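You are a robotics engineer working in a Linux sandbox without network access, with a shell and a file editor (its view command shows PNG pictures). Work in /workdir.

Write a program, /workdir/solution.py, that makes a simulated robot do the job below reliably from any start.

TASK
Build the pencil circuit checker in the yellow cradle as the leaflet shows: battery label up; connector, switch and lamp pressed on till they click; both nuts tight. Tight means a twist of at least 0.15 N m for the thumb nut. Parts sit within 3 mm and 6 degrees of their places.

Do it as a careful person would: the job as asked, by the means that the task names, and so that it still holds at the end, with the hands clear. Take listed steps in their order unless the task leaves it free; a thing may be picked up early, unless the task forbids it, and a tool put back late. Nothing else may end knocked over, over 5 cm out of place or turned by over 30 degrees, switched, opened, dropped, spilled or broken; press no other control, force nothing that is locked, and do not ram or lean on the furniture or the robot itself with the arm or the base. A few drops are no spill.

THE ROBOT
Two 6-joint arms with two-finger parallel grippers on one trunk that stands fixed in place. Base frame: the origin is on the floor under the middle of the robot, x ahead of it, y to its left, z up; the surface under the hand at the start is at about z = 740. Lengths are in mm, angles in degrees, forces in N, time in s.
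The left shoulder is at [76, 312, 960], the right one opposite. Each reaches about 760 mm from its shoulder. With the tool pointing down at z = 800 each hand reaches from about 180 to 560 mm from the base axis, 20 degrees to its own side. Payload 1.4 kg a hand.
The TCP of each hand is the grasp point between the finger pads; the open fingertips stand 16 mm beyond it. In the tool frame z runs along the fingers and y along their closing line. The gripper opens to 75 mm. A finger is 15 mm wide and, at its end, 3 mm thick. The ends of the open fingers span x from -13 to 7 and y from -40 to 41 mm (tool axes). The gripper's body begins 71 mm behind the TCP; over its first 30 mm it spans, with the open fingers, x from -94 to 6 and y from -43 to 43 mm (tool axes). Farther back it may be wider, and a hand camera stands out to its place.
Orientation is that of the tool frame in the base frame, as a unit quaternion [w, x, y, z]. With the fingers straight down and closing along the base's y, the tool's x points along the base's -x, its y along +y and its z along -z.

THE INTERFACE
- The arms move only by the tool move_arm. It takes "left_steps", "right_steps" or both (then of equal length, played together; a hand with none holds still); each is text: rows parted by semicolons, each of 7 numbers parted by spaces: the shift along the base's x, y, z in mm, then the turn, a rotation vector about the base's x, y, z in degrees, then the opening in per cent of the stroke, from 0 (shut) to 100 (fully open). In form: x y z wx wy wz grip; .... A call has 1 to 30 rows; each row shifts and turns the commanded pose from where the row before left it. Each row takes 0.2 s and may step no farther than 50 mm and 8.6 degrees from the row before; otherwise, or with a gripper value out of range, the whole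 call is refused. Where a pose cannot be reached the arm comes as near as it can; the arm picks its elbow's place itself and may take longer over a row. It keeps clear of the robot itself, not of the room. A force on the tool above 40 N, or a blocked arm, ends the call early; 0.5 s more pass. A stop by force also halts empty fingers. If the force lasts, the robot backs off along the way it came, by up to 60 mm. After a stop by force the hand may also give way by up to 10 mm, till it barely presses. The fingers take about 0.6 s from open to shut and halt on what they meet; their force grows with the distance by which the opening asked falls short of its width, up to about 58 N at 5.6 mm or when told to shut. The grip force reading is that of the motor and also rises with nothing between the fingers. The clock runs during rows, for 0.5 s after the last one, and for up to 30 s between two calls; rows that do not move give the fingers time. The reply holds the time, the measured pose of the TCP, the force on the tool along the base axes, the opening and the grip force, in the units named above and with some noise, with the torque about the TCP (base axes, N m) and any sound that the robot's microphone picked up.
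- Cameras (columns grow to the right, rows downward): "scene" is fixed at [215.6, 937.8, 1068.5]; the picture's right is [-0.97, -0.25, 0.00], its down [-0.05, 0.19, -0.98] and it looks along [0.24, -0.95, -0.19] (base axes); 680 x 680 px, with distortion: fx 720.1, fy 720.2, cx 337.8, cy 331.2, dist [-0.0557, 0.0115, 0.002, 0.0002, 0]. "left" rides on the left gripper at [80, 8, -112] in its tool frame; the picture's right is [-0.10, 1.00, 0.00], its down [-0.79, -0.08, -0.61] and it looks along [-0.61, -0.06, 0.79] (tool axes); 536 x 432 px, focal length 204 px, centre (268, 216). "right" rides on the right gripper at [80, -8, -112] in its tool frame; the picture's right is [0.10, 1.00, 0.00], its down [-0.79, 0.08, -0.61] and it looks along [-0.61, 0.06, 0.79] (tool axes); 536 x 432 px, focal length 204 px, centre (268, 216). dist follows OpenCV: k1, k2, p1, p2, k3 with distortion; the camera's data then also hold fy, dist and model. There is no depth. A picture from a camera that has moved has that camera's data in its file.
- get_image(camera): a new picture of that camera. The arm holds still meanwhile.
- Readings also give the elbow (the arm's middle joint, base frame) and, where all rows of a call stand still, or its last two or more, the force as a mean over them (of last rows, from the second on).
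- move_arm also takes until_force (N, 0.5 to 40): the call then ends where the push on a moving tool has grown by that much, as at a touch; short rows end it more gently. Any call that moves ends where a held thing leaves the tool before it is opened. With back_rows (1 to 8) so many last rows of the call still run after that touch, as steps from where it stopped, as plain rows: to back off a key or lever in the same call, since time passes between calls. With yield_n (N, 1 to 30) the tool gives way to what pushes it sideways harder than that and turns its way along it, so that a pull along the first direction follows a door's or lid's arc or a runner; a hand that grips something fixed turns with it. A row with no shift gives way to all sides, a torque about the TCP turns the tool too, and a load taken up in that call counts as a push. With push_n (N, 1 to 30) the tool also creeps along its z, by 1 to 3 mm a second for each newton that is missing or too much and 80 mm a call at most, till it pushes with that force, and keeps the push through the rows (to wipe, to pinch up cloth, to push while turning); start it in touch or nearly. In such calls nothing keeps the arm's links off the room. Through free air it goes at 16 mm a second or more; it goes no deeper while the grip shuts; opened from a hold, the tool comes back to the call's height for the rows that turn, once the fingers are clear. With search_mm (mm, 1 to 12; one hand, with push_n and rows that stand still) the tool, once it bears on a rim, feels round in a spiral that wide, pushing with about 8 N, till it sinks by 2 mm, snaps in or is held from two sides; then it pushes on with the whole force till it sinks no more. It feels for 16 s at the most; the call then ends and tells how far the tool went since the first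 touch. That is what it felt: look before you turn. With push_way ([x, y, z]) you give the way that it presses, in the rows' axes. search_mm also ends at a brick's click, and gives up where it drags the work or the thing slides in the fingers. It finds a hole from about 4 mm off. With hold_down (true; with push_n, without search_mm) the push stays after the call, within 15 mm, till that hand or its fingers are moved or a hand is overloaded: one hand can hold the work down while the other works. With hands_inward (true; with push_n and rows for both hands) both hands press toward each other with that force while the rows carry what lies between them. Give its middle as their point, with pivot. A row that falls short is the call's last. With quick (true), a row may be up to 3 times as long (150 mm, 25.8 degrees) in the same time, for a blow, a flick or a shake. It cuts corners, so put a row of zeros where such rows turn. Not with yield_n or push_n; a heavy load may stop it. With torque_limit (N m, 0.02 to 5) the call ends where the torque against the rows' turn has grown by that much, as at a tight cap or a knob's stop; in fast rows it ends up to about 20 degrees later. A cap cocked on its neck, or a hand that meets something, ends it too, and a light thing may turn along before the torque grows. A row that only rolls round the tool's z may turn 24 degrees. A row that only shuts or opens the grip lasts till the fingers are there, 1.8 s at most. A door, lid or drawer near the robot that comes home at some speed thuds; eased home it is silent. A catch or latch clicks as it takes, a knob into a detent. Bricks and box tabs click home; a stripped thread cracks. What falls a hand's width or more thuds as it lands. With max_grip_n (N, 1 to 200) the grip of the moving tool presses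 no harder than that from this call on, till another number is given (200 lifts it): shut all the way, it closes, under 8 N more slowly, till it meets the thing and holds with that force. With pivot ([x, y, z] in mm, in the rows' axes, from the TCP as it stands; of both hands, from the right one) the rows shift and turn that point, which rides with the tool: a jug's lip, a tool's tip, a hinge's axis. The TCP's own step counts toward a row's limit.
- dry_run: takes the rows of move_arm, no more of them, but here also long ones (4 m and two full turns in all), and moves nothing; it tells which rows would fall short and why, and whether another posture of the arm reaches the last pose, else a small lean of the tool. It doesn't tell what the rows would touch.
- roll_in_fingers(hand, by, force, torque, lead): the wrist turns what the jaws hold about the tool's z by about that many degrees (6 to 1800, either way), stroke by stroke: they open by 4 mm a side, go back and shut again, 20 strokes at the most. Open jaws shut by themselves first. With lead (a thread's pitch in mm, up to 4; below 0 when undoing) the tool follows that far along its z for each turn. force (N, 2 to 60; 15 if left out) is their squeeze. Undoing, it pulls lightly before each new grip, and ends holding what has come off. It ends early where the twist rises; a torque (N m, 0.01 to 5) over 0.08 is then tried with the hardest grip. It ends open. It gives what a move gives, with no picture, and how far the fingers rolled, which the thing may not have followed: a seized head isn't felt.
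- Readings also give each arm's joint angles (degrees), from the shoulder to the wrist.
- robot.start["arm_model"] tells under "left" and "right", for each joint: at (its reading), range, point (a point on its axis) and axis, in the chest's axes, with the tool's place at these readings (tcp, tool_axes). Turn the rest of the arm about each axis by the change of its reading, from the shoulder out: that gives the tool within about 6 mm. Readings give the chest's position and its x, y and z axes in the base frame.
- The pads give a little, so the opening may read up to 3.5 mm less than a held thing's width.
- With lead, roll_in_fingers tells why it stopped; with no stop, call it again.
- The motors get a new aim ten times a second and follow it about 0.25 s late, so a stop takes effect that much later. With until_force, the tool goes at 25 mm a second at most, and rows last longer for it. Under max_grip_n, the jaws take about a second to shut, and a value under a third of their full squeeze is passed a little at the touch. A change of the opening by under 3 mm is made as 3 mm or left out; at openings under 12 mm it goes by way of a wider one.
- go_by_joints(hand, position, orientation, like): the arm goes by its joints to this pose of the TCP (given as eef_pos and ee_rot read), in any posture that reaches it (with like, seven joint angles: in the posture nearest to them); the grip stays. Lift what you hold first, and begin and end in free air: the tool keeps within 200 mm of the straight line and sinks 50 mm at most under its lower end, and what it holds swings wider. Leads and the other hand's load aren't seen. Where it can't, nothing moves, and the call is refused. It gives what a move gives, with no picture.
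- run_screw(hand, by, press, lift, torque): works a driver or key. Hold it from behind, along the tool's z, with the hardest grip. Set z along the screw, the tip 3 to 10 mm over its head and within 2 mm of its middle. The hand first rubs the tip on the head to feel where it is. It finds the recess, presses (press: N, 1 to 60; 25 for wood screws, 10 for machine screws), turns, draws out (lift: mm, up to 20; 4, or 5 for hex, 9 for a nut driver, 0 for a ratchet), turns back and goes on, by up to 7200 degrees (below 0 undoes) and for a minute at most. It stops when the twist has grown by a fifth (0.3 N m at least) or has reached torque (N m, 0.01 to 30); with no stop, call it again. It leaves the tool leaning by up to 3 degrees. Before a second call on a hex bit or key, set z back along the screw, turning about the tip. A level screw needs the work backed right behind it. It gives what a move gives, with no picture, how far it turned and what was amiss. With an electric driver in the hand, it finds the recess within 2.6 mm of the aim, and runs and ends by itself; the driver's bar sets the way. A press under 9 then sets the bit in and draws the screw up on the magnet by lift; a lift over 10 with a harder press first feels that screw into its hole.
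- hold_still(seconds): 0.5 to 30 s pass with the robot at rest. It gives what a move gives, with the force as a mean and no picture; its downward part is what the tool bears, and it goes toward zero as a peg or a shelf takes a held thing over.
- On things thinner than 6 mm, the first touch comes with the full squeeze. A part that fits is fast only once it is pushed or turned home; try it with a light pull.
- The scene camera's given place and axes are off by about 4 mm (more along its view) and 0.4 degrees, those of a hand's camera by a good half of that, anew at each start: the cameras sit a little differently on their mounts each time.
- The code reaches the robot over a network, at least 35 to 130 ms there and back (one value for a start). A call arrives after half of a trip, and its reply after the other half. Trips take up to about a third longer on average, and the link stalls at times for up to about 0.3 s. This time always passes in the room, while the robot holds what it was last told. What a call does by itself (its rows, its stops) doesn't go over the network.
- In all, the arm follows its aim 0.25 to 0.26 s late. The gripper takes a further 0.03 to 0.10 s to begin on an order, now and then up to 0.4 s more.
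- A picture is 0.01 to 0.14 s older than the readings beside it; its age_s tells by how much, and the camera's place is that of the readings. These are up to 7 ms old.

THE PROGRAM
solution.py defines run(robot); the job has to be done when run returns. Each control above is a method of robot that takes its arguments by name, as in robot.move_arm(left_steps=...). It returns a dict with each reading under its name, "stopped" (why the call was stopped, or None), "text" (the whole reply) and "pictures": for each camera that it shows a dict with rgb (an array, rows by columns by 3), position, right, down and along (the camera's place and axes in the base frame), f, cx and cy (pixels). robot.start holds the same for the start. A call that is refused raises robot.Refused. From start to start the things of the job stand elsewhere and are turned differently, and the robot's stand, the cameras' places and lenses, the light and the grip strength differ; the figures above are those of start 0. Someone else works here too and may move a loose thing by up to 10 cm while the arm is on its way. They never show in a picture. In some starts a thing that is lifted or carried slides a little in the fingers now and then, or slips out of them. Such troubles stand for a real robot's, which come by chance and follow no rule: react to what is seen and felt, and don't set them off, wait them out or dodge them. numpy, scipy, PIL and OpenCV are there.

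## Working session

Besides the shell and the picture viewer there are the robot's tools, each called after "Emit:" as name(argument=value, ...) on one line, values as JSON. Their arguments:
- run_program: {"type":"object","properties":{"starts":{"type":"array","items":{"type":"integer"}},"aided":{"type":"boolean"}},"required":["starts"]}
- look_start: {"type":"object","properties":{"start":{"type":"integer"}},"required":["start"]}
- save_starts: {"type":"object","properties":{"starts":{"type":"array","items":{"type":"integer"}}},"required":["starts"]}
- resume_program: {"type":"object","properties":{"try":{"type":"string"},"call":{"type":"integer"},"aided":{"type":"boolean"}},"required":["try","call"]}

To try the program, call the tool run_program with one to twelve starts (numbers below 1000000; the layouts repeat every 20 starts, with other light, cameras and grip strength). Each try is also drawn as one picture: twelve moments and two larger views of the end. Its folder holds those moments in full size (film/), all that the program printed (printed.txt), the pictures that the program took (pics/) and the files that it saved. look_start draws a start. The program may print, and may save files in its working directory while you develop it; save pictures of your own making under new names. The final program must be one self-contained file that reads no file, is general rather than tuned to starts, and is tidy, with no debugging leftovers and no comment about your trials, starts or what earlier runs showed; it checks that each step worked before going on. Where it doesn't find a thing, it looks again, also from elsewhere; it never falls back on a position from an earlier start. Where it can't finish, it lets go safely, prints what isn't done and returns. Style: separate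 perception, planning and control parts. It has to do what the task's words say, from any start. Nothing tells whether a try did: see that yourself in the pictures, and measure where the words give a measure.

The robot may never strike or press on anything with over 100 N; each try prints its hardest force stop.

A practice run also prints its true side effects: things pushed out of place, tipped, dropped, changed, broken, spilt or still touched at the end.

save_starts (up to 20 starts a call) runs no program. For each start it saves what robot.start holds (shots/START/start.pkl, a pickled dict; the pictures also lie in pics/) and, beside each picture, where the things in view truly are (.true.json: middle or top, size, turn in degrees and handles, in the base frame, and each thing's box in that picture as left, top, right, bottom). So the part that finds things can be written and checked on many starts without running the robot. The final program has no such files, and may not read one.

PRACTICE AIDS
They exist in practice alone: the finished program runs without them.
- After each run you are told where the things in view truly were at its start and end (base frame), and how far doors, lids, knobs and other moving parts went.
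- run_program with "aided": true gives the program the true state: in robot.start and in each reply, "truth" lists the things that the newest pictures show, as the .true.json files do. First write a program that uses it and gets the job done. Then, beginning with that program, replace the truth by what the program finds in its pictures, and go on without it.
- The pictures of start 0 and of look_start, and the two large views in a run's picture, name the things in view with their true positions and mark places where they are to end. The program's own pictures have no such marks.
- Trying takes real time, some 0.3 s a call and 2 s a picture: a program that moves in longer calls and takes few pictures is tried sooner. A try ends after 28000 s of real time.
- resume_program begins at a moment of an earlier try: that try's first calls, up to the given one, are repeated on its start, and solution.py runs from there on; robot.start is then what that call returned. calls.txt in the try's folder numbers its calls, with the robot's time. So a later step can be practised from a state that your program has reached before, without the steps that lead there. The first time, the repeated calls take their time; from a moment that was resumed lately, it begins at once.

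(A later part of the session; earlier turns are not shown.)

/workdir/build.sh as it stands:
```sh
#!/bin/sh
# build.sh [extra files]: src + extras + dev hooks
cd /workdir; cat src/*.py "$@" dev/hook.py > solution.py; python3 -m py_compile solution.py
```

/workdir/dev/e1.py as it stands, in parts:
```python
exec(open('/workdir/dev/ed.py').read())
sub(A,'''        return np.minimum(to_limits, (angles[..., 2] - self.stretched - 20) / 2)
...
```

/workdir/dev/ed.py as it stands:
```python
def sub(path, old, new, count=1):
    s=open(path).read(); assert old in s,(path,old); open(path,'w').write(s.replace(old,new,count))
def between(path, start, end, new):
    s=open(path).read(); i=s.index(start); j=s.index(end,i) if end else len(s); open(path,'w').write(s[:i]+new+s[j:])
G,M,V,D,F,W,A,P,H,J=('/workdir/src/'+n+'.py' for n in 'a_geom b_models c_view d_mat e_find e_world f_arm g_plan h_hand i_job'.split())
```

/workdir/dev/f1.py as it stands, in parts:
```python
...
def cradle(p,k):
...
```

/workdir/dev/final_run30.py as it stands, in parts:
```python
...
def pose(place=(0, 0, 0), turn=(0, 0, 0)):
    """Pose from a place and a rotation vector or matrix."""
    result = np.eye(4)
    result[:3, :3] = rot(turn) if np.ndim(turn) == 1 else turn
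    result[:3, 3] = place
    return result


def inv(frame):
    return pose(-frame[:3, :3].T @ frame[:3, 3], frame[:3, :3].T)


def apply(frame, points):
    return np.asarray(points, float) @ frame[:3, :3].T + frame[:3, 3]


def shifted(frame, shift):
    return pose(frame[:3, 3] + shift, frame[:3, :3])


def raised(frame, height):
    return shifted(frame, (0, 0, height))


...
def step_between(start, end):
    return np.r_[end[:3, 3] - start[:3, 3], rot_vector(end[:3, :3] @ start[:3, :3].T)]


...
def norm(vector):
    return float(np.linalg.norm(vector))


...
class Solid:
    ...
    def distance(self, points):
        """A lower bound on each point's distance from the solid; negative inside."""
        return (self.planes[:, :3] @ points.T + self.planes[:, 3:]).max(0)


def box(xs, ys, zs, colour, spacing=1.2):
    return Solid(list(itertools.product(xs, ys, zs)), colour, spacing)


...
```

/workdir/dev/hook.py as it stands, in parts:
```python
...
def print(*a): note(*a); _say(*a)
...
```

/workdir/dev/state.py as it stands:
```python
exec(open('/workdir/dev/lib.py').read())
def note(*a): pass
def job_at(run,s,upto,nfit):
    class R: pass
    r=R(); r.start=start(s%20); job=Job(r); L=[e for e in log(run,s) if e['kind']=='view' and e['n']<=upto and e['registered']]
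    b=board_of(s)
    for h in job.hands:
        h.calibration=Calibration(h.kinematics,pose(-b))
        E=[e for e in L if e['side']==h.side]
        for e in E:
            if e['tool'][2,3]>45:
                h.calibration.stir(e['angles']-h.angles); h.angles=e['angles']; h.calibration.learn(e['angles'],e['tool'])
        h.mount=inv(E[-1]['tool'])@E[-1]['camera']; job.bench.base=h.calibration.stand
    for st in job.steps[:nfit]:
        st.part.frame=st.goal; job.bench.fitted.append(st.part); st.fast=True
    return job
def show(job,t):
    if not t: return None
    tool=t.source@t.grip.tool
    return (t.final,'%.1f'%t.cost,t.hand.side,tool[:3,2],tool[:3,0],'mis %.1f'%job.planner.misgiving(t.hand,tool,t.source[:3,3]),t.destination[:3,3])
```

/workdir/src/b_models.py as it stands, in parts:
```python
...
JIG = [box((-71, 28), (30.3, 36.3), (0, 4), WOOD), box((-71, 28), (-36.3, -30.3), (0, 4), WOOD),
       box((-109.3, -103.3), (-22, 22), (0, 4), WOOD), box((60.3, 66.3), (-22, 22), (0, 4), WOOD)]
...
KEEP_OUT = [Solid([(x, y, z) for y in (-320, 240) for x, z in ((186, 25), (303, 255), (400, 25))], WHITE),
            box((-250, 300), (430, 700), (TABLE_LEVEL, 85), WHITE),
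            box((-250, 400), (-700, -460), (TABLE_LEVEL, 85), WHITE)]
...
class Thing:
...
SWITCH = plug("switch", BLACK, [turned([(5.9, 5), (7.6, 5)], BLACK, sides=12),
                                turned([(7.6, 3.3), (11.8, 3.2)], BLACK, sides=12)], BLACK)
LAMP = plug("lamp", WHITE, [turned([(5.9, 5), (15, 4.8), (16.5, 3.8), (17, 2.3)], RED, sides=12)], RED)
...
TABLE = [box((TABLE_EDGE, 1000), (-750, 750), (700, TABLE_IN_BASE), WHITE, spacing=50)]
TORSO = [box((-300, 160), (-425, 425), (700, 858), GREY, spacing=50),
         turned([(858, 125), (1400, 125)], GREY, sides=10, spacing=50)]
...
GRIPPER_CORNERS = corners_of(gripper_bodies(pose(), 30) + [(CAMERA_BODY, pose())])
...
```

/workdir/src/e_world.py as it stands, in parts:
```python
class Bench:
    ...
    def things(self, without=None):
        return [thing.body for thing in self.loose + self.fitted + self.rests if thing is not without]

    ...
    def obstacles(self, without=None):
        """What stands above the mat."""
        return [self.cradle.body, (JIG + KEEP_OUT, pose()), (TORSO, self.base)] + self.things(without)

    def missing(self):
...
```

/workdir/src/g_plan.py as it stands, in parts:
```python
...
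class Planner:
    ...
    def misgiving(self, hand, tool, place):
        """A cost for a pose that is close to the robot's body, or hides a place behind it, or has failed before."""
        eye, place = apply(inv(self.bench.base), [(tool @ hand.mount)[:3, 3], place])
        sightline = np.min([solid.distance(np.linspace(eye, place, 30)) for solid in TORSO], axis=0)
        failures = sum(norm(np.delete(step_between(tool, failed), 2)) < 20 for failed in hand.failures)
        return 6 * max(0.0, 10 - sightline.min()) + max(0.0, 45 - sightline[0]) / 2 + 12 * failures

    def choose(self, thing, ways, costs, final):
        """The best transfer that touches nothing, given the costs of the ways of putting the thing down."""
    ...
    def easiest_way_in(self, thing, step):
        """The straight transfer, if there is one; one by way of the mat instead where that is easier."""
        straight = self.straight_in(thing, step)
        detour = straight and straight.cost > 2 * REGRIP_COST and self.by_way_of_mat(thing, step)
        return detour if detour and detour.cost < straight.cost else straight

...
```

```bash
cd /workdir && export OMP_NUM_THREADS=1 && python3 - <<'E'
exec(open('/workdir/dev/ed.py').read())
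sub(M,"box((-300, 160)","box((-300, 162)")
sub(W,'''        """What stands above the mat."""
        return [self.cradle.body, (JIG + KEEP_OUT, pose()), (TORSO, self.base)] + self.things(without)
''','''        """What stands above the mat.  The robot, which keeps clear of itself, is left the say at its platform's rim."""
        return [self.cradle.body, (JIG + KEEP_OUT, pose()), (TORSO, raised(self.base, -30))] + self.things(without)
''')
sub(P,"""        failures = sum(norm(np.delete(step_between(tool, failed), 2)) < 20 for failed in hand.failures)
        return 6 * max(0.0, 10 - sightline.min()) + max(0.0, 45 - sightline[0]) / 2 + 12 * failures
""","""        failures = sum(max(0.0, 1 - norm(np.delete(step_between(tool, failed), 2)) / 30) for failed in hand.failures)
        return 6 * max(0.0, 9 - sightline.min()) + max(0.0, 45 - sightline[0]) / 2 + 15 * failures
""")
E
python3 dev/t30.py new > /tmp/new.txt; diff /tmp/old.txt /tmp/new.txt | grep "^[<>]"; grep -c None /tmp/new.txt; grep -n "misgiving" src/*.py | cut -c1-170
```

```text
< 309 nnector True l [0. 0.] [-1.  0.]
> 309 nnector True l [0.1 0. ] [-1.  0.]
< 310 amp bar True l [0. 0.] [0.9 0.4]
> 310 amp bar True l [0. 0.] [-0.9 -0.4]
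< 310 switch True l [ 0.  -0.1] [-0.1  1. ]
> 310 switch True l [-0.1  0. ] [1.  0.1]
< 310 lamp True r [0. 0.] [-0.7  0.7]
> 310 lamp True r [0.1 0.1] [-0.7 -0.7]
< 352 umb nut True r [-0.4  0.1] [-0.9  0.1]
> 352 umb nut True r [-0.2  0.2] [-0.8  0.6]
< 352 sweep [10, 10, 9, 9, 10, 9]
> 352 sweep [10, 10, 9, 9, 10, 10]
< 353 umb nut True r [-0.1  0. ] [-1.  0.]
> 353 umb nut True r [0. 0.] [ 0. -1.]
< 353   vant ['r6', 'r6', 'r7']
> 353   vant ['r7', 'r7', 'r7']
< 356 umb nut True r [0. 0.] [ 0.4 -0.9]
> 356 umb nut True r [0. 0.] [-0.2 -1. ]
< 357 umb nut True r [-0.1  0.1] [-0.6  0.8]
> 357 umb nut True r [0. 0.] [ 0.2 -1. ]
< 359 nnector True l [0.1 0. ] [-1.  0.]
> 359 nnector True l [0.3 0. ] [-1.  0.]
< 359 lamp True r [0. 0.] [-1.  -0.2]
> 359 lamp True r [-0.1  0. ] [-1.  -0.2]
< 328 umb nut True r [0. 0.] [-0.2 -1. ]
< 328   vant ['r6', 'r7', 'r6']
> 328 umb nut True r [0. 0.] [-0.7 -0.7]
> 328   vant ['r6', 'r7', 'r7']
0
src/g_plan.py:155:    def misgiving(self, hand, tool, place):
src/g_plan.py:188:                cost += putting(way, index) + sum(self.misgiving(hand, end @ grip.tool, end[:3, 3]) for end in ends)
src/g_plan.py:247:                                         + self.misgiving(self.hands[side], goal @ grip.tool, goal[:3, 3]))
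src/g_plan.py:267:            if obstacles.crowding([frame], grip, GAPS[-1]) + self.misgiving(hand, frame @ grip.tool, frame[:3, 3]) < 8:
src/g_plan.py:293:            if obstacles.clearance(bodies, 15) >= 15 and self.misgiving(hand, tool, place) < 2:
src/g_plan.py:310:                cost = abs(pitch) / 2 + 40 / spare + 3 * hand.parked + self.misgiving(hand, tool, place)
src/g_plan.py:325:                good[good] = [self.misgiving(hand, tool, nut.place) < 8 for tool in tools[good]]
```

```bash
cd /workdir && export OMP_NUM_THREADS=1 && python3 - <<'E'
exec(open('/workdir/dev/ed.py').read())
between(P,"    def misgiving(self, hand, tool, place):","    def choose(",'''    def misgiving(self, hand, tool, place):
        """A cost for a pose that is close to the robot's body, or hides a place behind it, or has failed before."""
        (platform, *trunk), to_base = TORSO, inv(self.bench.base)
        sightline = apply(to_base, np.linspace((tool @ hand.mount)[:3, 3], place, 30))
        blind = max(0.0, 9 - min(solid.distance(sightline).min() for solid in TORSO))
        cramped = (max(0.0, 65 - min(solid.distance(sightline)[0] for solid in trunk))
                   + max(0.0, 12 - platform.distance(apply(to_base @ tool, GRIPPER_CORNERS)).min()))
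        failures = sum(max(0.0, 1 - norm(np.delete(step_between(tool, failed), 2)) / 30) for failed in hand.failures)
        return 6 * blind + cramped / 2 + 15 * failures

''')
E
sed -n 152,168p src/g_plan.py; python3 dev/t30.py new > /tmp/new.txt; diff /tmp/old.txt /tmp/new.txt | grep "^[<>]"; grep -c None /tmp/new.txt
cat > /tmp/a.py <<'E'
exec(open('/workdir/dev/state.py').read())
job=job_at(31,353,489,8); base=job.bench.base
T=Thing(SWITCH,pose((-109,-224,14),(0,0,2))); job.bench.loose=[T,Thing(LAMP,pose((-89,-320,14),(0,0,57)))]
for dx in (-20,-10,0,10,20):
    job.bench.base=shifted(base,(dx,0,0))
    for h in job.hands: h.failures=[]
    for i in range(3):
        t=job.planner.easiest_way_in(T,job.steps[8]); print(dx,show(job,t)); t.hand.failures.append(t.source@t.grip.tool)
E
python3 /tmp/a.py
```

```text
        tools = np.array([grip.tool for grip in grips_for(kind)])
        return np.array([self.awkwardness(frame @ tools, support_level(frame[:3, 3])) for frame in frames])

    def misgiving(self, hand, tool, place):
        """A cost for a pose that is close to the robot's body, or hides a place behind it, or has failed before."""
        (platform, *trunk), to_base = TORSO, inv(self.bench.base)
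        sightline = apply(to_base, np.linspace((tool @ hand.mount)[:3, 3], place, 30))
        blind = max(0.0, 9 - min(solid.distance(sightline).min() for solid in TORSO))
        cramped = (max(0.0, 65 - min(solid.distance(sightline)[0] for solid in trunk))
                   + max(0.0, 12 - platform.distance(apply(to_base @ tool, GRIPPER_CORNERS)).min()))
        failures = sum(max(0.0, 1 - norm(np.delete(step_between(tool, failed), 2)) / 30) for failed in hand.failures)
        return 6 * blind + cramped / 2 + 15 * failures

    def choose(self, thing, ways, costs, final):
        """The best transfer that touches nothing, given the costs of the ways of putting the thing down."""
        grips, sources = grips_for(thing.kind), [thing.frame @ twin for twin in thing.kind.twins]
        picks = self.holds(thing.kind, sources) + [grip.cost for grip in grips]
< 309 nnector True l [0. 0.] [-1.  0.]
> 309 nnector True l [0.1 0. ] [-1.  0.]
< 309 umb nut True r [0. 0.] [-0.2 -1. ]
> 309 umb nut True r [0. 0.] [-1.  -0.3]
< 310 amp bar True l [0. 0.] [0.9 0.4]
> 310 amp bar True l [0. 0.] [-0.9 -0.4]
< 310 lamp True r [0. 0.] [-0.7  0.7]
> 310 lamp True r [0.1 0.1] [-0.7 -0.7]
< 352 umb nut True r [-0.4  0.1] [-0.9  0.1]
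> 352 umb nut True r [-0.2 -0.1] [-0.9 -0.4]
< 353 switch True r [0. 0.] [ 0. -1.]
< 353   vant ['r6', 'r6', 'r7']
> 353 switch True r [-0.1  0. ] [-1.  0.]
> 353   vant ['r6', 'r7', 'r7']
< 356 umb nut True r [0. 0.] [ 0.4 -0.9]
> 356 umb nut True r [0. 0.] [-0.6 -0.8]
< 357 umb nut True r [-0.1  0.1] [-0.6  0.8]
> 357 umb nut True r [-0.1  0. ] [-0.9  0.4]
< 357 lamp True r [0. 0.] [-0.9  0.4]
> 357 lamp True r [0.1 0.1] [-0.4 -0.9]
< 359 nnector True l [0.1 0. ] [-1.  0.]
> 359 nnector True l [0.3 0. ] [-1.  0.]
< 359 lamp True r [0. 0.] [-1.  -0.2]
> 359 lamp True r [ 0.  -0.1] [-0.2  1. ]
< 328 umb nut True r [0. 0.] [-0.2 -1. ]
> 328 umb nut True r [0. 0.] [-1.  -0.3]
0
-20 (True, '8.3', 'right', array([ 0.,  0., -1.]), array([-1.  , -0.03, -0.  ]), 'mis 0.0', array([-88. ,  15. ,  20.3]))
-20 (True, '14.6', 'right', array([-0.  ,  0.13, -0.99]), array([ 0.03, -0.99, -0.13]), 'mis 1.4', array([-88. ,  15. ,  20.3]))
-20 (True, '17.0', 'left', array([-0., -0., -1.]), array([-1.  , -0.03,  0.  ]), 'mis 0.0', array([-88. ,  15. ,  20.3]))
-10 (True, '11.5', 'right', array([-0.13, -0.  , -0.99]), array([-0.99, -0.03,  0.13]), 'mis 0.0', array([-88. ,  15. ,  20.3]))
-10 (True, '19.6', 'left', array([-0.13, -0.  , -0.99]), array([ 0.99,  0.03, -0.13]), 'mis 6.0', array([-88. ,  15. ,  20.3]))
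-10 (True, '20.9', 'right', array([-0.,  0., -1.]), array([ 0.03, -1.  , -0.  ]), 'mis 6.6', array([-88. ,  15. ,  20.3]))
0 (True, '11.5', 'right', array([-0.13, -0.  , -0.99]), array([-0.99, -0.03,  0.13]), 'mis 0.0', array([-88. ,  15. ,  20.3]))
0 (True, '23.0', 'left', array([-0.26, -0.01, -0.97]), array([ 0.97,  0.03, -0.26]), 'mis 4.2', array([-88. ,  15. ,  20.3]))
0 (True, '26.7', 'right', array([-0.13, -0.  , -0.99]), array([-0.99, -0.03,  0.13]), 'mis 14.9', array([-88. ,  15. ,  20.3]))
10 (True, '31.4', 'left', array([-0.26, -0.01, -0.97]), array([ 0.97,  0.03, -0.26]), 'mis 7.4', array([-88. ,  15. ,  20.3]))
10 (True, '34.4', 'right', array([ 0., -0., -1.]), array([ 0.03, -1.  ,  0.  ]), 'mis 11.9', array([-88. ,  15. ,  20.3]))
10 (True, '40.4', 'right', array([-0.13, -0.  , -0.99]), array([-0.99, -0.03,  0.13]), 'mis 21.8', array([-88. ,  15. ,  20.3]))
20 (True, '52.1', 'right', array([-0.  ,  0.13, -0.99]), array([ 0.03, -0.99, -0.13]), 'mis 12.3', array([-88. ,  15. ,  20.3]))
20 (True, '67.1', 'right', array([-0.  ,  0.13, -0.99]), array([ 0.03, -0.99, -0.13]), 'mis 27.3', array([-88. ,  15. ,  20.3]))
20 (True, '82.1', 'right', array([-0.  ,  0.13, -0.99]), array([ 0.03, -0.99, -0.13]), 'mis 42.3', array([-88. ,  15. ,  20.3]))
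```

```bash
cd /workdir && ./final.sh /tmp/f.py && ./build.sh
```

```text
2331 lines
undefined []
unused []
unused attr set()
```

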